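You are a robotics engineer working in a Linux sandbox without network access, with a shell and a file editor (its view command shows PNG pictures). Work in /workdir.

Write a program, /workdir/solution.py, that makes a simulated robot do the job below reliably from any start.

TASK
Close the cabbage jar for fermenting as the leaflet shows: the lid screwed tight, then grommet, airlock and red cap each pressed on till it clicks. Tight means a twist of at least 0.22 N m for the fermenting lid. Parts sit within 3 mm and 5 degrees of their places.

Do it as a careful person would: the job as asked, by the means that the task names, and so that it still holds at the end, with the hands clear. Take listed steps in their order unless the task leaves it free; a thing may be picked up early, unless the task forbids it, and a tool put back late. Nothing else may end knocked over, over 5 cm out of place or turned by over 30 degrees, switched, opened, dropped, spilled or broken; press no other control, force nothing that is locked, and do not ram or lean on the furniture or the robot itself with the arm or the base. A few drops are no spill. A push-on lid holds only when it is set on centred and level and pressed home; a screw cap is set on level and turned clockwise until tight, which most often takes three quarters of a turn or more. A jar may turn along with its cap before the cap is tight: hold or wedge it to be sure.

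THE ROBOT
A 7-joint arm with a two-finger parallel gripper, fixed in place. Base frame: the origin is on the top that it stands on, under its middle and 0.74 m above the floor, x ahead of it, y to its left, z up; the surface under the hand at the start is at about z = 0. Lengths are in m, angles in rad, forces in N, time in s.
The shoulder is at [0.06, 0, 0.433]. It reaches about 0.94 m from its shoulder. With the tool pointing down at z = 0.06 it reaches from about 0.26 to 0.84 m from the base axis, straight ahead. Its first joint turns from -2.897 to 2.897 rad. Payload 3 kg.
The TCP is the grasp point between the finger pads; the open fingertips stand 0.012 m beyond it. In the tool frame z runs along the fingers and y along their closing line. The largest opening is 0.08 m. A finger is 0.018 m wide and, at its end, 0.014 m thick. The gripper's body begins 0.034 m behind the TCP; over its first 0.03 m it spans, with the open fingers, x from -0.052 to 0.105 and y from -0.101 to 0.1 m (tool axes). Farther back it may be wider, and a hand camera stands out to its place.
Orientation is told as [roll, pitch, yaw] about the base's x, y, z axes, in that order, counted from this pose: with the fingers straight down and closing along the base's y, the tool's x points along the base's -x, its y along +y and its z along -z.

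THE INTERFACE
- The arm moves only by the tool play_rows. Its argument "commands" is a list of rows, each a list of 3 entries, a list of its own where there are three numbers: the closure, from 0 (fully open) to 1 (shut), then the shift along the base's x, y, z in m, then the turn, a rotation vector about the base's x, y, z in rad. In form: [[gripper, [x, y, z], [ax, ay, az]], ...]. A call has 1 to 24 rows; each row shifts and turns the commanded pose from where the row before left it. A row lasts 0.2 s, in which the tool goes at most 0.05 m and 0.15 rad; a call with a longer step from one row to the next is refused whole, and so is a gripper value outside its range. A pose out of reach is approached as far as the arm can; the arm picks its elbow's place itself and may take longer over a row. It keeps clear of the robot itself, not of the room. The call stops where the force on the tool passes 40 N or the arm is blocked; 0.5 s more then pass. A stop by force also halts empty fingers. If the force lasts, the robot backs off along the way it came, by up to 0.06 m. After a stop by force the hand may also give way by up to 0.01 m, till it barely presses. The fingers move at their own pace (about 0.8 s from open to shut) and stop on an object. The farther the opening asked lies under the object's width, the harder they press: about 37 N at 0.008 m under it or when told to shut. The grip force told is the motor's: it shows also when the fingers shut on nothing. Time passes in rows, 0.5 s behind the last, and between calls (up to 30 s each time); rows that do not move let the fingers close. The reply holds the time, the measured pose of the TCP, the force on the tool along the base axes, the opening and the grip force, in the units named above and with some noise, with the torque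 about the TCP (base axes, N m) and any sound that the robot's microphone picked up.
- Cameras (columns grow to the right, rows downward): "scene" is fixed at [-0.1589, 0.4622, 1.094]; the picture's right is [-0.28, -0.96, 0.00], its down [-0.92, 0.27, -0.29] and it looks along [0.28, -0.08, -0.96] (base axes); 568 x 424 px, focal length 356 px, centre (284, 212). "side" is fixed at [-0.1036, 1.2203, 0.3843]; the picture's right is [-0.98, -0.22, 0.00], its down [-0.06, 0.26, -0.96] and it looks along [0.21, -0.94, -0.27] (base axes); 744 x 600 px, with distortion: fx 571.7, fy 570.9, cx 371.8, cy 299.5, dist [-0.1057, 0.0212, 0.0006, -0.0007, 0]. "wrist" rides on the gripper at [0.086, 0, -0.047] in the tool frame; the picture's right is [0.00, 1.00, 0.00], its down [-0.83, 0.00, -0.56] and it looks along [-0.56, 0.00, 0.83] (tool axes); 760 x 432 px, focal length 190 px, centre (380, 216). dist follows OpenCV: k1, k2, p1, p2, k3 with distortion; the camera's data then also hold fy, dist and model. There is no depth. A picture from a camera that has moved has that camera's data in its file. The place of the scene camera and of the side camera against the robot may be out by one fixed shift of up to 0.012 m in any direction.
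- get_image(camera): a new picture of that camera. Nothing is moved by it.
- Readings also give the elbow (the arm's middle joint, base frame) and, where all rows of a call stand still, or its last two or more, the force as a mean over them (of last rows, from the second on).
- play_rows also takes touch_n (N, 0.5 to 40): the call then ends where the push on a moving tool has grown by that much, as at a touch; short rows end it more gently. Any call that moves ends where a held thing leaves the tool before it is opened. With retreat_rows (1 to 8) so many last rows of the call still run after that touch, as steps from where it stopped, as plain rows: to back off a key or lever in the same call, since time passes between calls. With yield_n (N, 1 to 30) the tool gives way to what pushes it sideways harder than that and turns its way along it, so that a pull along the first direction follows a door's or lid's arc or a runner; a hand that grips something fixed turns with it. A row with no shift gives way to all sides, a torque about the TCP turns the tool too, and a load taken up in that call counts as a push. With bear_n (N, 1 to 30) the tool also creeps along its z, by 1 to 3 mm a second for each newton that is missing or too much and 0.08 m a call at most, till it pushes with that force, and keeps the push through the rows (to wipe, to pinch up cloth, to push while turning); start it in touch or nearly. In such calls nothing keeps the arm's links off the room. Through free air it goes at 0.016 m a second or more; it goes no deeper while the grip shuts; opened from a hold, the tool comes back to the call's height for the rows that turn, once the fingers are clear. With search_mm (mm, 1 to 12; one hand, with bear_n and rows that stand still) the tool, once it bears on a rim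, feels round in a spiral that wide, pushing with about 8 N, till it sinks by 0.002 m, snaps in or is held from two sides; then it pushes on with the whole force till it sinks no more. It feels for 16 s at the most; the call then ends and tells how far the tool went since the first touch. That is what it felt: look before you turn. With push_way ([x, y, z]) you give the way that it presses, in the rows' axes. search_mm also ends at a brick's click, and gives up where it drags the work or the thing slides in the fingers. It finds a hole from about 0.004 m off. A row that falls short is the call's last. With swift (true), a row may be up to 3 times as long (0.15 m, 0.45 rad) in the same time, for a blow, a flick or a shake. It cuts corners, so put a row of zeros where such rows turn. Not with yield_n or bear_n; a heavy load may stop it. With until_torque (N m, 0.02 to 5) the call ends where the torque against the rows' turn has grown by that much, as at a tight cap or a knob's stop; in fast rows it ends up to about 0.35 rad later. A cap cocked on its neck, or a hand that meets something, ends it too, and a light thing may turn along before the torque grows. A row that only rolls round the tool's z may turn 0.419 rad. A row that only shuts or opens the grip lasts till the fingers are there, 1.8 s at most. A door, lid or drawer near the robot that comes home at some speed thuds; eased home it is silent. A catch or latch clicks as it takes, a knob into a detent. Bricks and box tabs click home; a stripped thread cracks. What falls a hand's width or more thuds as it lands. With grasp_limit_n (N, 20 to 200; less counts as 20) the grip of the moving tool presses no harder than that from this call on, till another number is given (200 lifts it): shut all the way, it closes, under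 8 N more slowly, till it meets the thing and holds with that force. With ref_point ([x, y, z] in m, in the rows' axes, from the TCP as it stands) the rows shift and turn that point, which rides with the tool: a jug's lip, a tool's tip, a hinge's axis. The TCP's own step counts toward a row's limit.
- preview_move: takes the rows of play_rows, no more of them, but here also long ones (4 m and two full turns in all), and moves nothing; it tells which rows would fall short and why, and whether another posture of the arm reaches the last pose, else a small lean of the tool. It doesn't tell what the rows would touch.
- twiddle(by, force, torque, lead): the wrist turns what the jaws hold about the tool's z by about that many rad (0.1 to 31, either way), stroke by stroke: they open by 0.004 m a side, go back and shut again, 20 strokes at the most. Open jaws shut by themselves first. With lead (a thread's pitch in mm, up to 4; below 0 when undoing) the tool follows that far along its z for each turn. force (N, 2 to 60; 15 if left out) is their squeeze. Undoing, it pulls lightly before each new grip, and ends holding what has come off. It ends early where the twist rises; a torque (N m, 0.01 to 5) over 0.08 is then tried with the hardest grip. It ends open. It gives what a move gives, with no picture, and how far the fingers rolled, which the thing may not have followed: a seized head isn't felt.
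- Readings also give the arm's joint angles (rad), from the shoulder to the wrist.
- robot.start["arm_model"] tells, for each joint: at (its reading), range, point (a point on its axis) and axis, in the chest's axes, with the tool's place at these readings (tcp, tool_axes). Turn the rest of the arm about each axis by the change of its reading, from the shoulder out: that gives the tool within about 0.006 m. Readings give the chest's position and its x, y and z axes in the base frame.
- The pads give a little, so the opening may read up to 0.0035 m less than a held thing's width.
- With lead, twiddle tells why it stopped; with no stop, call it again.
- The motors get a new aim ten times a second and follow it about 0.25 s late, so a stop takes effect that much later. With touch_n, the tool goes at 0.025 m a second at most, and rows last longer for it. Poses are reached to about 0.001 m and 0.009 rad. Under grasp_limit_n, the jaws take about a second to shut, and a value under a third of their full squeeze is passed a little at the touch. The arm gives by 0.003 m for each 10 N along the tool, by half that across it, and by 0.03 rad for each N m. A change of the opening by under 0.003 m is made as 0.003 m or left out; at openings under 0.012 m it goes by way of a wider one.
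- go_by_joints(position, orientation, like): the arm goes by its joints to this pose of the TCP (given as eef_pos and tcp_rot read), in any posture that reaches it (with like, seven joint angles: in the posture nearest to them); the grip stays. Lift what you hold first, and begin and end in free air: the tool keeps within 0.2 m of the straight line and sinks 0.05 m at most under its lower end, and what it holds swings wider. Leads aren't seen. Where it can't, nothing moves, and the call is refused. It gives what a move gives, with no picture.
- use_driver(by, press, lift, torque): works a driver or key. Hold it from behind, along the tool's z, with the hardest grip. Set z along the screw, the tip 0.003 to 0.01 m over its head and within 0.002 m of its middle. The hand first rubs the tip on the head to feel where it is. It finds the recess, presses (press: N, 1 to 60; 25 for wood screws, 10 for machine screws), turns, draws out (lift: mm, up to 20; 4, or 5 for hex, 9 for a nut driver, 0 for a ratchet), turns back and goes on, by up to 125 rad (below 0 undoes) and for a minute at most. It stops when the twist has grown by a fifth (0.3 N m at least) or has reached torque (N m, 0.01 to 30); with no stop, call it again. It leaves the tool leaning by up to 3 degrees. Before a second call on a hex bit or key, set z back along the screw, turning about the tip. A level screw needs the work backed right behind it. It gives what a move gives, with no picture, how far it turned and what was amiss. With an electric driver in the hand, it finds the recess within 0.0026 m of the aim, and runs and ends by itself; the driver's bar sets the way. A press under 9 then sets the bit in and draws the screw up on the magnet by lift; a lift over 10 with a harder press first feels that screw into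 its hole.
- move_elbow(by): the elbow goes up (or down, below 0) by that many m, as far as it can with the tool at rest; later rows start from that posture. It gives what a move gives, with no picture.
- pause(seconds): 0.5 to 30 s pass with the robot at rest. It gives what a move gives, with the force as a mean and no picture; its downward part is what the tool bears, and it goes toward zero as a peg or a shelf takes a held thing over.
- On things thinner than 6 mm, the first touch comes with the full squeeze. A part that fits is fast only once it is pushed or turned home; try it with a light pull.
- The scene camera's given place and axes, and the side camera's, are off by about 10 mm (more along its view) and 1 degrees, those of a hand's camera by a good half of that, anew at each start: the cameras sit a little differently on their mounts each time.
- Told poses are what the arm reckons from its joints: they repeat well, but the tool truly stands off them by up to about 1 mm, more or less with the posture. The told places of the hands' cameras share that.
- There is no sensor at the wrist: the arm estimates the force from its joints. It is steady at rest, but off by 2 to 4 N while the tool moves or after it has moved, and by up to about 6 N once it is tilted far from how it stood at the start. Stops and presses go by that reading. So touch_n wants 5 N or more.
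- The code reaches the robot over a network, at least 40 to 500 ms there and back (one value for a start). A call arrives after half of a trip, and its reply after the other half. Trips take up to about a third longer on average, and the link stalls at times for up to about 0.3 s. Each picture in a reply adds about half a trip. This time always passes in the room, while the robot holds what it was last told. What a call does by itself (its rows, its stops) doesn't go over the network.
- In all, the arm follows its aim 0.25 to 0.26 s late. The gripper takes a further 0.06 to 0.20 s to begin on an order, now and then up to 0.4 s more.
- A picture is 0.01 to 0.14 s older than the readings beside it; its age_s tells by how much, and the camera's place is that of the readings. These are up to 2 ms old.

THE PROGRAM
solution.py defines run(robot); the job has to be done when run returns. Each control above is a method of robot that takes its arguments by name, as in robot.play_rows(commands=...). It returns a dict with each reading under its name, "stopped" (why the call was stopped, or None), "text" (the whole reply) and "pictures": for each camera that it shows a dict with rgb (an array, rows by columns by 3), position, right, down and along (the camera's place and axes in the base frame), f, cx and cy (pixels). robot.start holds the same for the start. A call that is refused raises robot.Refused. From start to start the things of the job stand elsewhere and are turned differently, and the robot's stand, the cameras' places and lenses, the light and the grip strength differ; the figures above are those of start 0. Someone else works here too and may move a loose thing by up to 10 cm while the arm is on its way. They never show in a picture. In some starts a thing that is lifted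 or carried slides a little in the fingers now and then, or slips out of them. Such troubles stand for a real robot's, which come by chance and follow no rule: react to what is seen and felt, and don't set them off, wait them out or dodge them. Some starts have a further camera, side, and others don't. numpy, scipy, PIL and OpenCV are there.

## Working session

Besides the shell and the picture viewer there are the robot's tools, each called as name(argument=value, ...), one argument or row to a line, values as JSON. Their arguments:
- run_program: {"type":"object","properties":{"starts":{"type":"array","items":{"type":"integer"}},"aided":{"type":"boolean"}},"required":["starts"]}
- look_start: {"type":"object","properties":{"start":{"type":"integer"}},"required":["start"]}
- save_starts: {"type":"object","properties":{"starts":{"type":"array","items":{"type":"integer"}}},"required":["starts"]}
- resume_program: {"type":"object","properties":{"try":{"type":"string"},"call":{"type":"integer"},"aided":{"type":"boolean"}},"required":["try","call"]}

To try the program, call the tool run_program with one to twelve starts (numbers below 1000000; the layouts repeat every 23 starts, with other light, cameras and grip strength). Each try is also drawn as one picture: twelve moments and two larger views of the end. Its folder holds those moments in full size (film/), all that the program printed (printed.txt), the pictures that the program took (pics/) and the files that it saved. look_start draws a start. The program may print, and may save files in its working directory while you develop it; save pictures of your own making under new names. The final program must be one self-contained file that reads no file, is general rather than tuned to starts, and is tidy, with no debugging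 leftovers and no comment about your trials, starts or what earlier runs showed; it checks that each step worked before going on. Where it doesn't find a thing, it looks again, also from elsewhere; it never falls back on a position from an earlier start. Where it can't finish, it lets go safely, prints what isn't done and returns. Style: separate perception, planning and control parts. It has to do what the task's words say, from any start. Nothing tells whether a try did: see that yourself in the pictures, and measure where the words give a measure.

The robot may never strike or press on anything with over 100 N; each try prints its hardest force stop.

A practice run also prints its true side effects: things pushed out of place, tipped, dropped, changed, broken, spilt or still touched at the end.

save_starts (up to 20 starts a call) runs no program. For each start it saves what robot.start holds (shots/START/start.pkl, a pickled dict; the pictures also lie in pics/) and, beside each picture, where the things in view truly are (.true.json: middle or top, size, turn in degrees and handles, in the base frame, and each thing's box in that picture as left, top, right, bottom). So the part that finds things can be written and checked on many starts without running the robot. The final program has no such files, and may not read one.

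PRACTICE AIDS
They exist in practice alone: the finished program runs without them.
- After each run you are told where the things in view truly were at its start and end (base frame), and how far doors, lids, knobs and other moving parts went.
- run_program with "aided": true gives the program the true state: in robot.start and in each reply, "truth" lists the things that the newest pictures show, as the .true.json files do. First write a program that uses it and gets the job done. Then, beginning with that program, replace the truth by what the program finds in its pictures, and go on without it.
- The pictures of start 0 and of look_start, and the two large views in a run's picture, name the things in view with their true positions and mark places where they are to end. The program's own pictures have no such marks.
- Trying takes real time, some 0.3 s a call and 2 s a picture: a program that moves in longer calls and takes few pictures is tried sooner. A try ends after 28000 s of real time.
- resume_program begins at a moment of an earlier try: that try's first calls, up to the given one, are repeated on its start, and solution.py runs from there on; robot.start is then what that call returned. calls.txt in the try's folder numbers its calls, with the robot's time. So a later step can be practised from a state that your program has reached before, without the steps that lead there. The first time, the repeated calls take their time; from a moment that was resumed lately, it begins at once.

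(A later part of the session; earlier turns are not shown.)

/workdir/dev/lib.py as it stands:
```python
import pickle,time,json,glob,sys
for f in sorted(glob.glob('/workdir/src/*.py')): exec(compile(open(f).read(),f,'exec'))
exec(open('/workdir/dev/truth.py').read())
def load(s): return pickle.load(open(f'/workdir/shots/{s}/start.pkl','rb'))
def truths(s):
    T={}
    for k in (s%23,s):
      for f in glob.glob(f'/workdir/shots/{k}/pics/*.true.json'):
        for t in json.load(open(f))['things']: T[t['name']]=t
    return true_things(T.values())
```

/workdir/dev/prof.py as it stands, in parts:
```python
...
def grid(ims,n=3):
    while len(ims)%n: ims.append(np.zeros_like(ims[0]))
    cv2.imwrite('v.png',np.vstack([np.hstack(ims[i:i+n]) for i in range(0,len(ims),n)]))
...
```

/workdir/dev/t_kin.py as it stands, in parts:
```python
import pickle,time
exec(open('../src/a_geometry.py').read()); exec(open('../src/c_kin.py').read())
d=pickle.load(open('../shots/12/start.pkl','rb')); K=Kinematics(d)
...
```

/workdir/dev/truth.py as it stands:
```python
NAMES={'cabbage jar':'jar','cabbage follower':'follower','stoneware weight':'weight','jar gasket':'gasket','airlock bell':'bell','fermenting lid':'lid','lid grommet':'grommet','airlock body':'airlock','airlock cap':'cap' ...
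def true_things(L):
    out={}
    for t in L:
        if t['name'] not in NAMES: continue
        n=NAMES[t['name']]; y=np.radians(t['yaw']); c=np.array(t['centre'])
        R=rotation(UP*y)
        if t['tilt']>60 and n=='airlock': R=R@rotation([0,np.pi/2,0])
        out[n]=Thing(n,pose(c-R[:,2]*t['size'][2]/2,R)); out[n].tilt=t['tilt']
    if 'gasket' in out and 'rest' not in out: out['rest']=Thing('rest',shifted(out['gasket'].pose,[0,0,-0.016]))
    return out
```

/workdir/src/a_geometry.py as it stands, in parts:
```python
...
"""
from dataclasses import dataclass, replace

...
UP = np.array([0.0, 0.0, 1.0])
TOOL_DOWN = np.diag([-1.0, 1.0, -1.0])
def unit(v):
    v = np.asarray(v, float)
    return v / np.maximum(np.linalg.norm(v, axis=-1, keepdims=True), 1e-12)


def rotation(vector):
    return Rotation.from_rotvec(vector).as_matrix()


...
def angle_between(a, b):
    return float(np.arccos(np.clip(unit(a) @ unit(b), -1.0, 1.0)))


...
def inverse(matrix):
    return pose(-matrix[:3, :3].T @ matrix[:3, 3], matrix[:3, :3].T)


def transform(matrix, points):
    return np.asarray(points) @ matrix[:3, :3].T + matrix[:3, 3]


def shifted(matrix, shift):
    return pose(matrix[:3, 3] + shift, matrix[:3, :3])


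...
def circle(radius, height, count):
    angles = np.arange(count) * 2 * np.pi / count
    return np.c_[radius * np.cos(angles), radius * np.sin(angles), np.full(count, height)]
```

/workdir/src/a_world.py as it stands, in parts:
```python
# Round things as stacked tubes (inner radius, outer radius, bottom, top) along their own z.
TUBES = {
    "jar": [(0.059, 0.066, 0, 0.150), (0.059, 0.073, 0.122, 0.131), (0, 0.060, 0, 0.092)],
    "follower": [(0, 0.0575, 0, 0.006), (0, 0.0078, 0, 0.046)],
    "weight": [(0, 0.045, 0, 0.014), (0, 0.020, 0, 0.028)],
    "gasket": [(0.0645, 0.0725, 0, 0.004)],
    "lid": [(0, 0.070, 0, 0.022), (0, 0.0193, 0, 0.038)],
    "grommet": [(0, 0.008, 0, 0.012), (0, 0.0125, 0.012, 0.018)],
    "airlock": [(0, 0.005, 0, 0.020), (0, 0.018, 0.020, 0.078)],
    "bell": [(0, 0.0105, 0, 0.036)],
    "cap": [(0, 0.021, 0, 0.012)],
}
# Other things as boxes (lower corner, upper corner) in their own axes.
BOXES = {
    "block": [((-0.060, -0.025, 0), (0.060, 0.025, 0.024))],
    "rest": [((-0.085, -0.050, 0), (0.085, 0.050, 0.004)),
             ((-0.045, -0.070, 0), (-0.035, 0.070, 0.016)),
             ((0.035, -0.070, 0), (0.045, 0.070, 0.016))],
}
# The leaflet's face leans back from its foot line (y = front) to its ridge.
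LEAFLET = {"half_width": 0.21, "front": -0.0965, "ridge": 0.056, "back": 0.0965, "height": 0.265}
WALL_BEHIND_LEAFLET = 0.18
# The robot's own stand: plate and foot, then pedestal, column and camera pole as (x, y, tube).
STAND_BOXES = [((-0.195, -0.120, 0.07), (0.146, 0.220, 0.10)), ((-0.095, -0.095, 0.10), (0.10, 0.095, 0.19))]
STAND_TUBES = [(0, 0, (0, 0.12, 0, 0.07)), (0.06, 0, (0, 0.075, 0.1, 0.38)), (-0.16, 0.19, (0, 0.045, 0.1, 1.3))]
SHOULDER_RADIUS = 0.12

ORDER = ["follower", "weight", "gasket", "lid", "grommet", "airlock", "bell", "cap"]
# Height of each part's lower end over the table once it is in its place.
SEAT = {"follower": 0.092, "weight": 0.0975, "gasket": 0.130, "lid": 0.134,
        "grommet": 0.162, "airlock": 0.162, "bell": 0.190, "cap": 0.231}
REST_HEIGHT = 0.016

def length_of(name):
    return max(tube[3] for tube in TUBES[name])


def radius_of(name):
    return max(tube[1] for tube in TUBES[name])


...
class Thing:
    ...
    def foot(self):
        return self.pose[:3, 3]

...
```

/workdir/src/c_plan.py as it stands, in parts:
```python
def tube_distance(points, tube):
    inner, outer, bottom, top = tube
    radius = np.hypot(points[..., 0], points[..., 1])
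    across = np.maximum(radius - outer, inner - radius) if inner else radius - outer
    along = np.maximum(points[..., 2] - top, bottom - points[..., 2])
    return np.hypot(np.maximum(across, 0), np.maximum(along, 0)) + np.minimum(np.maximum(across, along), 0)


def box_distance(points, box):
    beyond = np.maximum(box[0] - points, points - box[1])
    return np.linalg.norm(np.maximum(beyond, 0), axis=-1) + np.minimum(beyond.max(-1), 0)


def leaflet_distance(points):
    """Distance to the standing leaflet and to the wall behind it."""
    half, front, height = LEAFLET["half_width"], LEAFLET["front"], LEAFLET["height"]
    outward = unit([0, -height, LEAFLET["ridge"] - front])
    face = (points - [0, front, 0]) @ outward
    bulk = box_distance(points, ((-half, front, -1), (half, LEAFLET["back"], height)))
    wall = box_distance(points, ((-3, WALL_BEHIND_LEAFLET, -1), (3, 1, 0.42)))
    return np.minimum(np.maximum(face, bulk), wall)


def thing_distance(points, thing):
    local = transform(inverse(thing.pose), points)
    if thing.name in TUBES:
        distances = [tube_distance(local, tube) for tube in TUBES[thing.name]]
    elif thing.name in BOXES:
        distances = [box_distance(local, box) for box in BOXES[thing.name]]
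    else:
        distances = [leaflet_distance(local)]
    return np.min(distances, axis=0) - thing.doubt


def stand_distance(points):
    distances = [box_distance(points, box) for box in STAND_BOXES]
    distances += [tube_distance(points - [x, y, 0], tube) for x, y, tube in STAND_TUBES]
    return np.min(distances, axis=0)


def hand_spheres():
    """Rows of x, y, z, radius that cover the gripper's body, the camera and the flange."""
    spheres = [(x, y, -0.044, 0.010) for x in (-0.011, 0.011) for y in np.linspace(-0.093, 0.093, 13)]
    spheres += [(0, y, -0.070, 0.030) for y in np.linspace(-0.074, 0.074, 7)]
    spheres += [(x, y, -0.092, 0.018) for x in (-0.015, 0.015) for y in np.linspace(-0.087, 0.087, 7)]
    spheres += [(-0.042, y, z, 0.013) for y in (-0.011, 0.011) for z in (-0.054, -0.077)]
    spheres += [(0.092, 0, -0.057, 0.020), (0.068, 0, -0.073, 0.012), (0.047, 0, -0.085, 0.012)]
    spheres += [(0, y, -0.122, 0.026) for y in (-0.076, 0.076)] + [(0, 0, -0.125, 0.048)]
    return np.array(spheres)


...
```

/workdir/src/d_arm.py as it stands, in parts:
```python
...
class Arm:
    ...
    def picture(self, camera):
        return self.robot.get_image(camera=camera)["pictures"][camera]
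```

```bash
cd /workdir; cat > src/b1_view.py <<'E'
# =============================================================================
# Perception
# =============================================================================

class Camera:
    """The hand camera: its lens, its told place on the tool and a measured correction of that."""

    def __init__(self, picture, tool):
        self.lens = np.array([[picture["f"], 0, picture["cx"] - 0.5], [0, picture["f"], picture["cy"] - 0.5], [0, 0, 1]])
        self.told_mount = inverse(tool) @ self.told_pose(picture)
        self.correction = np.eye(4)

    @staticmethod
    def told_pose(picture):
        axes = np.array([picture["right"], picture["down"], picture["along"]]).T
        return pose(picture["position"], Rotation.from_matrix(axes).as_matrix())

    @property
    def mount(self):
        return self.told_mount @ self.correction

    def pixels(self, points):
        """Pixels of points that are given in the camera's own axes."""
        return (points[..., :2] / np.maximum(points[..., 2:], 1e-3)) * self.lens[0, 0] + self.lens[:2, 2]

    def hand_mask(self, shape, opening):
        """Where the gripper itself fills the picture."""
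        mask = np.zeros(shape, np.uint8)
        boxes = [((-0.02, -0.3, -0.08), (0.023, 0.3, -0.0335))]
        for side in (-1, 1):
            for x, inner, outer, low, high in FINGER_BOXES:
                boxes.append(((-x, side * (opening / 2 + inner), low), (x, side * (opening / 2 + outer), high)))
        for box in boxes:
            corners = np.array(np.meshgrid(*np.transpose(box))).reshape(3, -1).T
            outline = cv2.convexHull(self.pixels(transform(inverse(self.mount), corners)).round().astype(np.int32))
            cv2.fillConvexPoly(mask, outline, 1)
        return np.maximum.accumulate(mask[:, 5:6], axis=0) | mask


class View:
    """One picture of the hand camera."""

    def __init__(self, camera, picture, opening):
        self.camera = camera
        self.opening = opening
        self.tool = camera.told_pose(picture) @ inverse(camera.told_mount)
        self.rgb = cv2.GaussianBlur(picture["rgb"].astype(np.float32), (0, 0), 0.6)
        self.shape = self.rgb.shape[:2]

    @property
    def pose(self):
        return self.tool @ self.camera.mount

    @property
    def eye(self):
        return self.pose[:3, 3]

    def project(self, points):
        return self.camera.pixels(transform(inverse(self.pose), points))

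    def clear(self, margin):
        """1 where the picture shows the room, at least `margin` pixels from the gripper and the border."""
        free = 1 - self.camera.hand_mask(self.shape, self.opening)
        return cv2.erode(free, np.ones((2 * margin + 1,) * 2), borderValue=0).astype(np.float32)

    def from_above(self, image, grid, height):
        """The image as it falls on a level plane, sampled on a grid."""
        plane = np.array([[grid.step, 0, grid.corner[0]], [0, grid.step, grid.corner[1]], [0, 0, height], [0, 0, 1]])
        homography = self.camera.lens @ (inverse(self.pose) @ plane)[:3]
        return cv2.warpPerspective(image, homography, grid.size, flags=cv2.INTER_LINEAR | cv2.WARP_INVERSE_MAP)


class Grid:
    """Cells on a level plane; columns run along x and rows along y."""

    def __init__(self, middle, half_width, step=0.003):
        count = int(2 * half_width / step)
        self.step, self.size = step, (count, count)
        self.corner = np.asarray(middle)[:2] - half_width
        self.x, self.y = np.meshgrid(*(self.corner[:, None] + step * np.arange(count)))
E
cat >> src/a_world.py.tmp <<'E'
E
rm src/a_world.py.tmp; python3 - <<'E'
s=open('/workdir/src/a_world.py').read()
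s=s.replace("SHOULDER_RADIUS = 0.12\n","""SHOULDER_RADIUS = 0.12
# A finger as boxes: half width, inner and outer face from the pad, and extent along the tool's z.
FINGER_BOXES = [(0.0095, -0.001, 0.0145, -0.010, 0.0125), (0.011, 0.002, 0.027, -0.034, -0.008)]
""")
open('/workdir/src/a_world.py','w').write(s)
E
cat >> dev/lib.py <<'E'

def survey(s):
    d=pickle.load(open(glob.glob(f'/workdir/runs/02[23]_start{s%23+23}/survey.pkl')[0],'rb'))
    S=d['start']; tool=pose(S['eef_pos'],Rotation.from_euler('xyz',S['tcp_rot']).as_matrix()@TOOL_DOWN)
    cam=Camera(S['pictures']['wrist'],tool); V=[]
    for v in d['views']:
        p=dict(v['pic']); p['rgb']=cv2.imdecode(p['rgb'],1); V.append(View(cam,p,0.08))
    return cam,V,true_things(d['truth'].values()),S
E
cat > dev/t1.py <<'E'
from lib import *
ims=[]
for s in (0,3,11,17):
    cam,V,W,S=survey(s); g=Grid([0.4,0.0+0.3*np.sign(W['jar'].foot[1])*(abs(W['jar'].foot[1])>.3)],0.75,0.002)
    st=[]
    for v in V:
        a=v.from_above(v.rgb,g,0.0); m=v.from_above(v.clear(3),g,0.0)>0.99
        m&=(transform(inverse(v.pose),np.stack([g.x,g.y,0*g.x],-1))[...,2]>0.05)
        a[~m]=np.nan; st.append(a)
    ims.append(np.nan_to_num(np.nanmedian(st,0))[::-1,:,::-1].astype(np.uint8))
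cv2.imwrite('v.png',np.vstack([np.hstack(ims[:2]),np.hstack(ims[2:])]))
v=V[2]; im=v.rgb.copy(); m=v.clear(1)==0; im[m&~cv2.erode(m.astype(np.uint8),np.ones((3,3))).astype(bool)]=(255,0,0); cv2.imwrite('v2.png',im[:,:,::-1].astype(np.uint8))
E
cd dev; python3 t1.py 2>&1 | grep -v Warn
```

```text
  ims.append(np.nan_to_num(np.nanmedian(st,0))[::-1,:,::-1].astype(np.uint8))
```

View /workdir/dev/v.png

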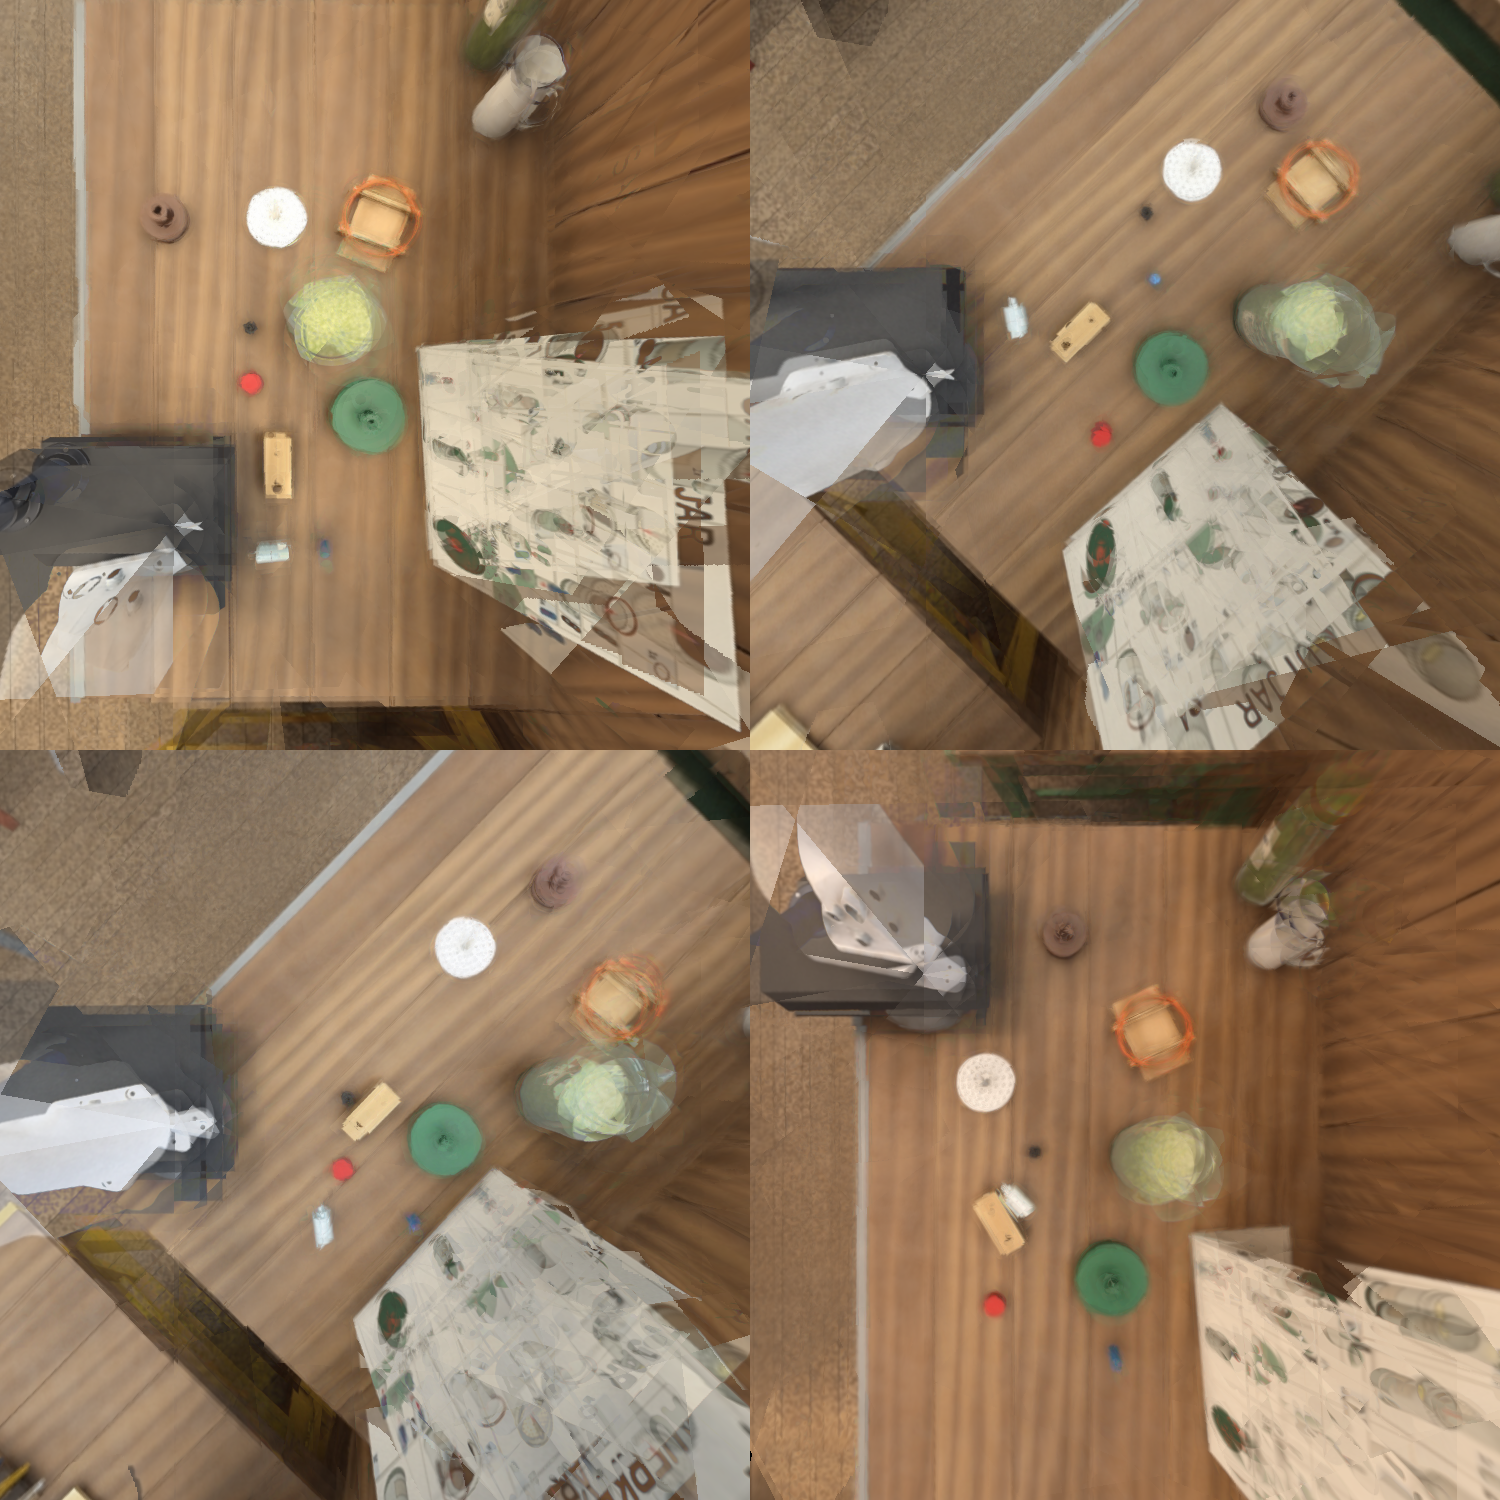

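View /workdir/dev/v2.png

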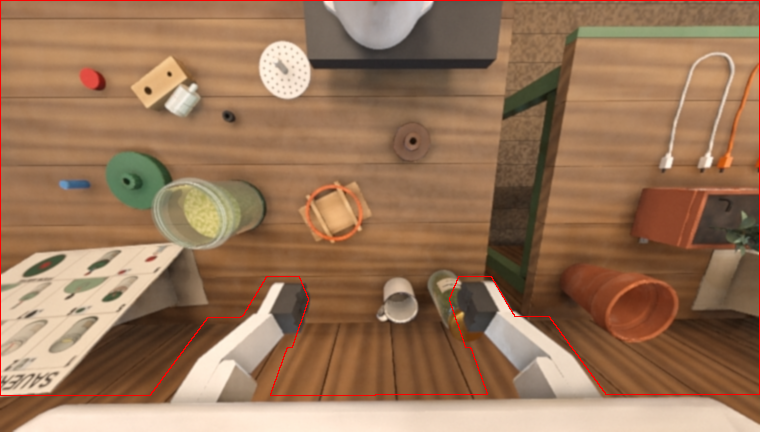

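```bash
cd /workdir; python3 - <<'E'
s=open('src/b1_view.py').read()
s=s.replace('''    def from_above(self''','''    def tints(self):
        """Brightness, redness and blueness of each pixel, as logarithms against the table's wood."""
        logs = np.log(self.rgb + 12)
        tints = logs @ np.array([[1 / 3, 1, 0], [1 / 3, -1, -1], [1 / 3, 0, 1]], np.float32)
        small = tints[::6, ::6]
        wood = self.clear(2)[::6, ::6] * (small[..., 1] > small[..., 2] + 0.15)
        usual = np.median(small[wood > 0] if wood.any() else small.reshape(-1, 3), axis=0)
        weight = wood * np.exp(-(((small - usual) / (0.45, 0.12, 0.16)) ** 2).sum(-1)).astype(np.float32)
        sums = cv2.GaussianBlur(np.dstack([(small - usual) * weight[..., None], weight]), (0, 0), 7)
        nearby = usual + sums[..., :3] / (sums[..., 3:] + 0.02)
        return tints - cv2.resize(nearby, self.shape[::-1])

    def from_above(self''')
open('src/b1_view.py','w').write(s)
E
cat > dev/t1.py <<'E'
from lib import *
def pts(n,t):
    R={'jar':[(0.02,.092),(0.035,.092)],'follower':[(0.028,.006),(.04,.006)],'weight':[(0.032,.013)],'gasket':[(0.0685,.004)],'lid':[(.035,.022),(.05,.022)],'grommet':[(0.003,.014)],'bell':[(0.002,.028)],'cap':[(0.008,.012)]}
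    if n in R: return transform(t.pose,np.vstack([circle(r,z,12) for r,z in R[n]]))
    if n=='airlock': return transform(t.pose,np.vstack([circle(0.005,z,6) for z in (.035,.062)]))
    if n=='block': return transform(t.pose,[[x,y,.024] for x in(-.012,0,.012) for y in (-.012,0,.012)])
    if n=='rest': return transform(t.pose,[[x,y,.004] for x in(-.012,0,.012) for y in (-.012,0,.012)])
    if n=='leaflet': return transform(t.pose,[[x,-.0965+f*.1525,f*.265] for x in np.linspace(-.18,.18,7) for f in (.2,.5,.8)])
D={}
for s in range(23):
    cam,V,W,S=survey(s)
    for v in V:
        T=v.tints(); c=v.clear(3)
        for n,t in W.items():
            P=pts(n,t)
            if angle_between(v.eye-t.foot,UP)>np.radians(50): continue
            u=v.project(P).round().astype(int)
            if (u<0).any() or (u[:,0]>759).any() or (u[:,1]>431).any() or not c[u[:,1],u[:,0]].all(): continue
            D.setdefault(n,[]).append(np.r_[s,np.median(T[u[:,1],u[:,0]],0)])
for n,d in D.items():
    d=np.array(d); per=np.array([np.median(d[d[:,0]==s,1:],0) for s in np.unique(d[:,0])])
    print('%-9s'%n,len(d),'med',np.median(per,0).round(2),'per-start min',per.min(0).round(2),'max',per.max(0).round(2),'view 10/90',np.percentile(d[:,1:],[10,90],axis=0).round(2).tolist())
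T=V[3].tints(); print('table sd',np.percentile(T[50:250,100:600].reshape(-1,3),[16,84],axis=0).round(2))
E
cd dev; python3 t1.py
```

```text
jar       210 med [ 0.45 -0.21 -0.06] per-start min [ 0.38 -0.23 -0.11] max [ 0.6  -0.19  0.07] view 10/90 [[0.39, -0.24, -0.11], [0.59, -0.19, 0.07]]
follower  170 med [ 0.63 -0.19  0.21] per-start min [ 0.51 -0.23  0.19] max [ 0.7  -0.17  0.27] view 10/90 [[0.54, -0.21, 0.19], [0.68, -0.17, 0.25]]
weight    100 med [-0.1   0.03  0.08] per-start min [-0.23 -0.    0.01] max [-0.07  0.11  0.11] view 10/90 [[-0.21, 0.01, 0.04], [-0.04, 0.07, 0.11]]
bell      178 med [ 0.22 -0.56  0.47] per-start min [-0.21 -0.66  0.24] max [ 0.31 -0.18  0.51] view 10/90 [[-0.16, -0.66, 0.39], [0.33, -0.34, 0.52]]
lid       201 med [-0.05 -0.56  0.  ] per-start min [-0.18 -0.67 -0.03] max [ 0.1  -0.43  0.04] view 10/90 [[-0.15, -0.66, -0.03], [0.09, -0.44, 0.05]]
grommet   194 med [-0.66 -0.15  0.19] per-start min [-1.11 -0.19  0.06] max [-0.09 -0.04  0.23] view 10/90 [[-1.07, -0.2, 0.11], [-0.42, -0.08, 0.23]]
cap       182 med [-0.12  0.73  0.17] per-start min [-0.17  0.64  0.14] max [-0.05  0.95  0.22] view 10/90 [[-0.18, 0.64, 0.14], [-0.05, 0.84, 0.2]]
block     199 med [ 0.33 -0.03 -0.06] per-start min [ 0.1  -0.06 -0.07] max [ 0.4  -0.01 -0.04] view 10/90 [[0.29, -0.05, -0.07], [0.4, -0.02, -0.04]]
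airlock   186 med [ 0.57 -0.23  0.23] per-start min [ 0.2  -0.26  0.15] max [ 0.78 -0.14  0.3 ] view 10/90 [[0.26, -0.26, 0.16], [0.74, -0.15, 0.26]]
gasket    132 med [ 0.02  0.22 -0.13] per-start min [-0.12  0.05 -0.19] max [ 0.12  0.32 -0.06] view 10/90 [[-0.12, 0.08, -0.19], [0.12, 0.32, -0.06]]
rest      161 med [ 0.36 -0.04 -0.03] per-start min [ 0.22 -0.08 -0.08] max [ 0.44 -0.    0.01] view 10/90 [[0.25, -0.06, -0.07], [0.43, -0.01, -0.01]]
leaflet   1 med [ 0.58 -0.19  0.21] per-start min [ 0.58 -0.19  0.21] max [ 0.58 -0.19  0.21] view 10/90 [[0.58, -0.19, 0.21], [0.58, -0.19, 0.21]]
table sd [[-0.21 -0.09 -0.02]
 [ 0.12  0.01  0.04]]
```

```bash
cd /workdir; python3 - <<'E'
import re
s=open('src/a_world.py').read()
a=s.index('# Round things as'); b=s.index("# The robot's own stand")
s=s[:a]+'''# Round things as stacked tubes (inner radius, outer radius, bottom, top) along their own z.
TUBES = {
    "jar": [(0.060, 0.063, 0, 0.150), (0.060, 0.072, 0.126, 0.130), (0, 0.060, 0, 0.092)],
    "follower": [(0, 0.0575, 0, 0.006), (0, 0.0077, 0.006, 0.046)],
    "weight": [(0.0088, 0.045, 0, 0.013), (0.0088, 0.020, 0.013, 0.028)],
    "gasket": [(0.0645, 0.0725, 0, 0.004)],
    "lid": [(0.009, 0.070, 0, 0.022), (0.009, 0.019, 0.022, 0.038)],
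    "grommet": [(0.0055, 0.0078, 0, 0.012), (0.0055, 0.0125, 0.012, 0.018)],
    "airlock": [(0, 0.0047, 0, 0.020), (0, 0.018, 0.020, 0.078)],
    "bell": [(0, 0.0105, 0, 0.036)],
    "cap": [(0, 0.021, 0, 0.012)],
}
# Other things as boxes (lower corner, upper corner) in their own axes; the wall's are the leaflet's.
BOXES = {
    "block": [((-0.060, -0.025, 0), (0.060, 0.025, 0.024))],
    "rest": [((-0.085, -0.050, 0), (0.085, 0.050, 0.004)),
             ((-0.045, -0.070, 0), (-0.035, 0.070, 0.016)),
             ((0.035, -0.070, 0), (0.045, 0.070, 0.016))],
    "leaflet": [((-0.21, -0.0965, 0), (0.21, 0.0965, 0.265))],
    "wall": [((-3, 0.18, -1), (3, 1, 0.6))],
}
# The leaflet's face leans back from the front of its box to a ridge at this y.
LEAFLET_RIDGE = 0.056
'''+s[b:]
p=open('src/c_plan.py').read()
a=p.index('def tube_distance'); b=p.index('def hand_spheres')
sd=p[a:b]; open('src/c_plan.py','w').write(p[b:])
sd=sd[:sd.index('def leaflet_distance')]+'''def thing_distance(points, thing):
    local = transform(inverse(thing.pose), points)
    if thing.name in TUBES:
        distance = np.min([tube_distance(local, tube) for tube in TUBES[thing.name]], axis=0)
    else:
        distance = np.min([box_distance(local, box) for box in BOXES[thing.name]], axis=0)
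    if thing.name == "leaflet":
        foot, _, _, ridge = leaflet_face()
        distance = np.maximum(distance, (local - foot) @ unit(np.cross([1, 0, 0], ridge - foot)))
    return distance - thing.doubt


'''+sd[sd.index('def stand_distance'):]
s=s.rstrip()+'''


def box_corners(box):
    return np.array(np.meshgrid(*np.transpose(box))).reshape(3, -1).T


def leaflet_face():
    (left, front, _), (right, _, top) = BOXES["leaflet"][0]
    return np.array([[left, front, 0], [right, front, 0], [right, LEAFLET_RIDGE, top], [left, LEAFLET_RIDGE, top]])


'''+sd
open('src/a_world.py','w').write(s)
k=open('src/c_kin.py').read()
open('src/c_kin.py','w').write('''# =============================================================================
# Planning
# =============================================================================

'''+k)
E
cat > src/b1_view.py <<'E'
# =============================================================================
# Perception
# =============================================================================

class Camera:
    """The hand camera: its lens, its told place on the tool and a measured correction of that."""

    def __init__(self, picture, tool):
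        focal = picture["f"]
        self.lens = np.array([[focal, 0, picture["cx"] - 0.5], [0, focal, picture["cy"] - 0.5], [0, 0, 1]])
        self.told_mount = inverse(tool) @ self.told_pose(picture)
        self.correction = np.eye(4)

    @staticmethod
    def told_pose(picture):
        axes = np.array([picture["right"], picture["down"], picture["along"]]).T
        return pose(picture["position"], Rotation.from_matrix(axes).as_matrix())

    @property
    def mount(self):
        return self.told_mount @ self.correction

    def pixels(self, points):
        """Pixels of points that are given in the camera's own axes."""
        return points[..., :2] / np.maximum(points[..., 2:], 0.005) * self.lens[0, 0] + self.lens[:2, 2]


class Grid:
    """Cells on a level plane; columns run along x and rows along y."""

    def __init__(self, middle, half_width, step):
        count = 2 * int(half_width / step) + 1
        self.step, self.size = step, (count, count)
        self.corner = np.asarray(middle, float)[:2] - step * (count // 2)
        self.x, self.y = np.meshgrid(*(self.corner[:, None] + step * np.arange(count)))

    def points(self, height):
        return np.dstack([self.x, self.y, np.full_like(self.x, height)])


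class View:
    """One picture of the hand camera."""

    def __init__(self, camera, picture, opening):
        self.camera = camera
        self.opening = opening
        self.tool = camera.told_pose(picture) @ inverse(camera.told_mount)
        logs = np.log(cv2.GaussianBlur(picture["rgb"].astype(np.float32), (0, 0), 0.6) + 12)
        self.shape = logs.shape[:2]
        self.colours = logs @ np.array([[1 / 3, 1, 0], [1 / 3, -1, -1], [1 / 3, 0, 1]], np.float32)

    @property
    def pose(self):
        return self.tool @ self.camera.mount

    @property
    def eye(self):
        return self.pose[:3, 3]

    def project(self, points):
        return self.camera.pixels(transform(inverse(self.pose), points))

    def unhidden(self, hulls=(), margin=2):
        """1 where the picture shows neither the gripper nor one of the given convex bodies."""
        boxes = [((-0.02, -0.3, -0.08), (0.023, 0.3, -0.0335))]
        for side in (-1, 1):
            for half, inner, outer, low, high in FINGER_BOXES:
                faces = side * (self.opening / 2 + np.array([inner, outer]))
                boxes.append(((-half, faces[0], low), (half, faces[1], high)))
        mask = np.ones(self.shape, np.uint8)
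        for corners in [transform(self.tool, box_corners(box)) for box in boxes] + list(hulls):
            cv2.fillConvexPoly(mask, cv2.convexHull(self._outline(corners)), 0)
        return cv2.erode(mask, np.ones((2 * margin + 1,) * 2), borderValue=0).astype(np.float32)

    def _outline(self, corners):
        """Pixels that span the part of a convex body that lies before the camera."""
        local = transform(inverse(self.pose), corners)
        before, behind = local[local[:, 2] > 0.01], local[local[:, 2] <= 0.01]
        share = (before[:, None, 2:] - 0.01) / (before[:, None, 2:] - behind[:, 2:])
        cuts = (before[:, None] + share * (behind - before[:, None])).reshape(-1, 3)
        pixels = self.camera.pixels(np.vstack([before, cuts]))
        return pixels.round().astype(np.int32) if len(pixels) else np.full((1, 2), -9, np.int32)

    @cached_property
    def tints(self):
        """Brightness, redness and blueness of each pixel, as logarithms against the wood around it."""
        small = self.colours[::6, ::6]
        wood = self.unhidden()[::6, ::6] * (small[..., 1] > small[..., 2] + 0.15)
        usual = np.median(small[wood > 0] if wood.any() else small.reshape(-1, 3), axis=0)
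        weight = wood * np.exp(-(((small - usual) / (0.45, 0.12, 0.16)) ** 2).sum(-1)).astype(np.float32)
        sums = cv2.GaussianBlur(np.dstack([(small - usual) * weight[..., None], weight]), (0, 0), 7)
        return self.colours - cv2.resize(usual + sums[..., :3] / (sums[..., 3:] + 0.02), self.shape[::-1])

    def likeness(self, tint):
        """How much of each pixel, from 0 to 1, could be a thing of this tint."""
        scale = np.array([0.25, 0.07, 0.05], np.float32)
        seen, wanted = self.tints / scale, np.array(tint, np.float32) / scale
        strength = np.linalg.norm(wanted)
        share = np.clip(seen @ wanted / strength ** 2, 0, 1.5)
        astray = np.linalg.norm(seen - share[..., None] * wanted, axis=-1) / (1 + 0.25 * share * strength)
        return (np.minimum(share / 0.8, 1) * np.exp(-astray ** 2 / 2)).astype(np.float32)

    def from_above(self, image, grid, height):
        """The image as it falls on a level plane, sampled on a grid."""
        plane = np.array([[grid.step, 0, grid.corner[0]], [0, grid.step, grid.corner[1]], [0, 0, height], [0, 0, 1]])
        homography = self.camera.lens @ (inverse(self.pose) @ plane)[:3]
        return cv2.warpPerspective(image, homography, grid.size, flags=cv2.INTER_LINEAR | cv2.WARP_INVERSE_MAP)

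    def steepness(self, grid, height):
        """A weight for each cell: high right under the camera, zero behind it."""
        rays = grid.points(height) - self.eye
        return (rays @ self.pose[:3, 2] > 0.02) * (rays[..., 2] ** 2 / (rays ** 2).sum(-1)) ** 2


E
sed -i 's/^from dataclasses import dataclass, replace/from dataclasses import dataclass, replace\nfrom functools import cached_property/' src/a_geometry.py
cat > src/b2_find.py <<'E'
# How a thing looks: its tint against the wood, and the heights of its own at which that shows best.
LOOKS = {
    "leaflet": ((0.50, -0.18, 0.17), (0.02, 0.10, 0.18, 0.25)),
    "jar": ((0.47, -0.21, -0.05), (0.090,)),
    "lid": ((-0.05, -0.56, 0.00), (0.020,)),
    "follower": ((0.63, -0.19, 0.21), (0.004,)),
    "cap": ((-0.12, 0.73, 0.17), (0.010,)),
    "bell": ((0.10, -0.56, 0.46), (0.015, 0.032)),
    "gasket": ((0.02, 0.28, -0.15), (0.003,)),
    "rest": ((0.34, -0.04, -0.04), (0.003, 0.014)),
    "block": ((0.34, -0.03, -0.06), (0.022,)),
    "weight": ((-0.14, 0.03, 0.09), (0.012,)),
    "airlock": ((0.55, -0.23, 0.23), (0.030, 0.060)),
    "grommet": ((-0.90, -0.17, 0.20), (0.015,)),
}


def hull_of(thing):
    if thing.name in TUBES:
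        points = [circle(outer, z, 16) for _, outer, bottom, top in TUBES[thing.name] for z in (bottom, top)]
    elif thing.name == "leaflet":
        points = [leaflet_face(), box_corners(BOXES["leaflet"][0]) * (1, 1, 0)]
    else:
        points = [box_corners(box) for box in BOXES[thing.name]]
    return transform(thing.pose, np.vstack(points))


def lying(name, direction):
    """The pose of a round part that lies on the table with its middle over the origin."""
    axes = rotation(UP * direction) @ rotation([0, np.pi / 2, 0])
    return pose(UP * radius_of(name) - axes[:, 2] * length_of(name) / 2, axes)


def evidence(views, name, grid, heights, hulls):
    """For each height, how much the views agree that the thing's tint fills each cell."""
    totals, weights = np.zeros((2, len(heights)) + grid.x.shape, np.float32)
    for view in views:
        unhidden = view.unhidden(hulls)
        image = np.dstack([view.likeness(LOOKS[name][0]) * unhidden, unhidden])
        for total, weight, height in zip(totals, weights, heights):
            seen = view.from_above(image, grid, height) * view.steepness(grid, height)[..., None]
            total += seen[..., 0]
            weight += seen[..., 1]
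    return totals / (weights + 0.03)


def locate(views, name, stances, grid, others):
    """The best place for a thing in one of the given stances, and a score up to 1.

    A place scores where the thing's tint fills its cross section and ends around it.
    """
    upright = stances[0][2, 2] > 0.5
    heights = stances[0][2, 3] + np.array(LOOKS[name][1] if upright else [0.0])
    hulls = [hull_of(other) for other in others] + [box_corners(box) for box in STAND_BOXES]
    layers = evidence(views, name, grid, heights, hulls)
    gap, band = max(0.004, grid.step), max(0.010, 3 * grid.step)
    extent = max(np.hypot(*hull_of(Thing(name, stance))[:, :2].T).max() for stance in stances)
    window = Grid((0, 0), extent + gap + band, grid.step)
    allowed = (np.hypot(grid.x, grid.y) < FARTHEST) & (stand_distance(grid.points(0.05)) > 0.01)
    best = (None, -1.0)
    for stance in stances:
        scores = 0
        for layer, height in zip(layers, heights):
            distance = thing_distance(window.points(height), Thing(name, stance))
            inside, around = distance < grid.step / 4, (distance > gap) & (distance < gap + band)
            scores = scores + cv2.filter2D(layer, -1, inside / inside.sum() - around / around.sum()) / len(layers)
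        cell = np.unravel_index(np.argmax(scores * allowed), allowed.shape)
        if scores[cell] > best[1]:
            best = Thing(name, shifted(stance, [grid.x[cell], grid.y[cell], 0])), float(scores[cell])
    return best


E
sed -i 's/^REST_HEIGHT = 0.016/REST_HEIGHT = 0.016\nFARTHEST = 1.05/' src/a_world.py
cat > dev/t2.py <<'E'
from lib import *
def stances(n):
    if n=='leaflet': return [pose(axes=rotation(UP*a)) for a in np.radians(np.arange(0,360,5))]
    if n in BOXES: return [pose(axes=rotation(UP*a)) for a in np.radians(np.arange(0,180,6))]
    if n=='airlock': return [lying(n,a) for a in np.radians(np.arange(0,360,10))]
    return [pose(UP*REST_HEIGHT*(n=='gasket'))]
for s in map(int,sys.argv[1:]) if sys.argv[1:] else range(23):
    cam,V,W,S=survey(s); F={}; out=[]; t0=time.time()
    for n in LOOKS:
        g=Grid([0.4,0],0.95,0.01 if n=='leaflet' else 0.004)
        if n=='rest': g=Grid(F['gasket'].foot,0.1,0.004)
        t,sc=locate(V,n,stances(n),g,[o for k,o in F.items() if not(n=='rest' and k=='gasket')]); F[n]=t
        e=np.linalg.norm((t.middle-W[n].middle)[:2])*1000 if n in W else -1
        a=''
        if n in W and (n in BOXES or n=='airlock'):
            k=2 if n=='airlock' else 0; a=np.degrees(angle_between(t.pose[:3,k],W[n].pose[:3,k])); a='/%d'%(min(a,180-a) if n in('block','rest') else a)
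        out.append('%s %.2f %d%s'%(n[:3],sc,e,a))
    print(s,' | '.join(out),'%.0fs'%(time.time()-t0),flush=True)
E
cd dev; (python3 t2.py $(seq 0 11) > o1.txt &  python3 t2.py $(seq 12 22) > o2.txt; wait); cat o1.txt o2.txt
```

```text
0 lea 0.26 35/168 | jar 0.41 7 | lid 0.68 11 | fol 0.73 1 | cap 0.72 9 | bel 0.45 8 | gas 0.38 4 | res 0.28 17/87 | blo 0.59 12/0 | wei 0.53 3 | air 0.48 6/175 | gro 0.42 5 5s
1 lea 0.29 24/2 | jar 0.45 7 | lid 0.85 2 | fol 0.82 4 | cap 0.77 5 | bel 0.68 4 | gas 0.50 6 | res 0.30 9/1 | blo 0.71 3/2 | wei 0.57 11 | air 0.73 5/4 | gro 0.52 3 4s
2 lea 0.25 -1 | jar 0.52 2 | lid 0.61 2 | fol 0.93 2 | cap 0.81 1 | bel 0.58 1 | gas 0.76 0 | res 0.37 3/0 | blo 0.73 1/2 | wei 0.51 4 | air 0.61 4/4 | gro 0.55 3 5s
3 lea 0.29 64/12 | jar 0.35 32 | lid 0.68 6 | fol 0.75 5 | cap 0.66 6 | bel 0.60 4 | gas 0.35 6 | res 0.26 7/1 | blo 0.63 7/2 | wei 0.49 3 | air 0.70 9/0 | gro 0.41 6 4s
4 lea 0.27 15/179 | jar 0.41 20 | lid 0.84 2 | fol 0.86 4 | cap 0.73 3 | bel 0.60 0 | gas 0.46 3 | res 0.28 6/1 | blo 0.67 1/0 | wei 0.57 5 | air 0.66 4/1 | gro 0.47 3 4s
5 lea 0.25 13/175 | jar 0.46 12 | lid 0.70 3 | fol 0.81 1 | cap 0.74 6 | bel 0.72 5 | gas 0.50 1 | res 0.30 9/2 | blo 0.66 3/0 | wei 0.58 2 | air 0.62 8/96 | gro 0.51 4 4s
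6 lea 0.25 24/172 | jar 0.33 6 | lid 0.76 4 | fol 0.83 5 | cap 0.73 4 | bel 0.68 5 | gas 0.46 4 | res 0.28 17/89 | blo 0.57 4/0 | wei 0.55 3 | air 0.75 2/1 | gro 0.45 4 4s
7 lea 0.27 122/83 | jar 0.47 7 | lid 0.63 7 | fol 0.83 4 | cap 0.73 5 | bel 0.55 4 | gas 0.51 7 | res 0.25 4/0 | blo 0.68 2/2 | wei 0.26 220 | air 0.62 3/1 | gro 0.49 1 4s
8 lea 0.25 21/176 | jar 0.52 3 | lid 0.85 1 | fol 0.89 0 | cap 0.79 2 | bel 0.69 1 | gas 0.62 4 | res 0.30 0/0 | blo 0.52 2/0 | wei 0.56 2 | air 0.74 0/0 | gro 0.52 1 4s
9 lea 0.29 42/179 | jar 0.51 4 | lid 0.79 4 | fol 0.83 5 | cap 0.74 4 | bel 0.65 4 | gas 0.54 6 | res 0.27 1/0 | blo 0.60 6/2 | wei 0.63 8 | air 0.42 558/89 | gro 0.49 4 4s
10 lea 0.26 -1 | jar 0.44 13 | lid 0.63 14 | fol 0.75 8 | cap 0.57 12 | bel 0.42 12 | gas 0.38 11 | res 0.28 15/1 | blo 0.58 12/0 | wei 0.62 10 | air 0.61 8/3 | gro 0.43 1223 4s
11 lea 0.28 36/172 | jar 0.25 12 | lid 0.74 7 | fol 0.72 12 | cap 0.74 9 | bel 0.51 8 | gas 0.31 10 | res 0.26 16/0 | blo 0.61 7/2 | wei 0.51 15 | air 0.67 8/5 | gro 0.47 5 4s
12 lea 0.31 16/0 | jar 0.40 7 | lid 0.87 3 | fol 0.88 1 | cap 0.83 2 | bel 0.66 4 | gas 0.63 1 | res 0.34 4/1 | blo 0.72 1/2 | wei 0.59 3 | air 0.74 1/2 | gro 0.55 2 5s
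13 lea 0.28 17/179 | jar 0.45 15 | lid 0.82 7 | fol 0.81 12 | cap 0.79 7 | bel 0.66 6 | gas 0.34 16 | res 0.28 17/87 | blo 0.69 6/2 | wei 0.56 20 | air 0.70 7/0 | gro 0.52 8 4s
14 lea 0.27 27/0 | jar 0.43 8 | lid 0.71 5 | fol 0.85 1 | cap 0.71 5 | bel 0.68 3 | gas 0.60 4 | res 0.34 0/3 | blo 0.72 6/2 | wei 0.63 3 | air 0.75 3/2 | gro 0.45 5 5s
15 lea 0.29 33/0 | jar 0.51 11 | lid 0.80 6 | fol 0.81 1 | cap 0.67 7 | bel 0.66 8 | gas 0.48 6 | res 0.31 2/1 | blo 0.67 7/2 | wei 0.56 6 | air 0.73 4/1 | gro 0.43 2 4s
16 lea 0.24 53/175 | jar 0.45 7 | lid 0.86 6 | fol 0.81 5 | cap 0.79 6 | bel 0.60 5 | gas 0.48 1 | res 0.22 1/1 | blo 0.66 8/2 | wei 0.42 4 | air 0.69 10/92 | gro 0.53 4 5s
17 lea 0.22 -1 | jar 0.43 13 | lid 0.47 5 | fol 0.89 2 | cap 0.78 4 | bel 0.58 6 | gas 0.53 3 | res 0.31 3/0 | blo 0.66 2/0 | wei 0.54 4 | air 0.76 3/93 | gro 0.49 2 4s
18 lea 0.27 21/180 | jar 0.53 5 | lid 0.84 3 | fol 0.84 1 | cap 0.80 2 | bel 0.69 4 | gas 0.50 3 | res 0.26 3/1 | blo 0.68 3/2 | wei 0.49 5 | air 0.77 7/1 | gro 0.51 4 5s
19 lea 0.30 41/0 | jar 0.52 7 | lid 0.78 5 | fol 0.84 4 | cap 0.72 7 | bel 0.60 5 | gas 0.49 5 | res 0.30 3/1 | blo 0.71 3/1 | wei 0.54 5 | air 0.72 1/91 | gro 0.48 9 4s
20 lea 0.30 18/177 | jar 0.54 1 | lid 0.83 2 | fol 0.80 6 | cap 0.75 5 | bel 0.63 3 | gas 0.56 1 | res 0.31 5/2 | blo 0.70 4/0 | wei 0.51 3 | air 0.65 4/1 | gro 0.48 5 5s
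21 lea 0.30 16/0 | jar 0.53 8 | lid 0.86 4 | fol 0.83 7 | cap 0.80 5 | bel 0.68 4 | gas 0.47 10 | res 0.26 15/1 | blo 0.69 4/0 | wei 0.47 16 | air 0.66 5/2 | gro 0.56 2 4s
22 lea 0.29 23/0 | jar 0.41 16 | lid 0.86 5 | fol 0.88 4 | cap 0.77 2 | bel 0.72 5 | gas 0.64 5 | res 0.35 9/2 | blo 0.52 6/0 | wei 0.64 10 | air 0.79 6/1 | gro 0.48 3 5s
```

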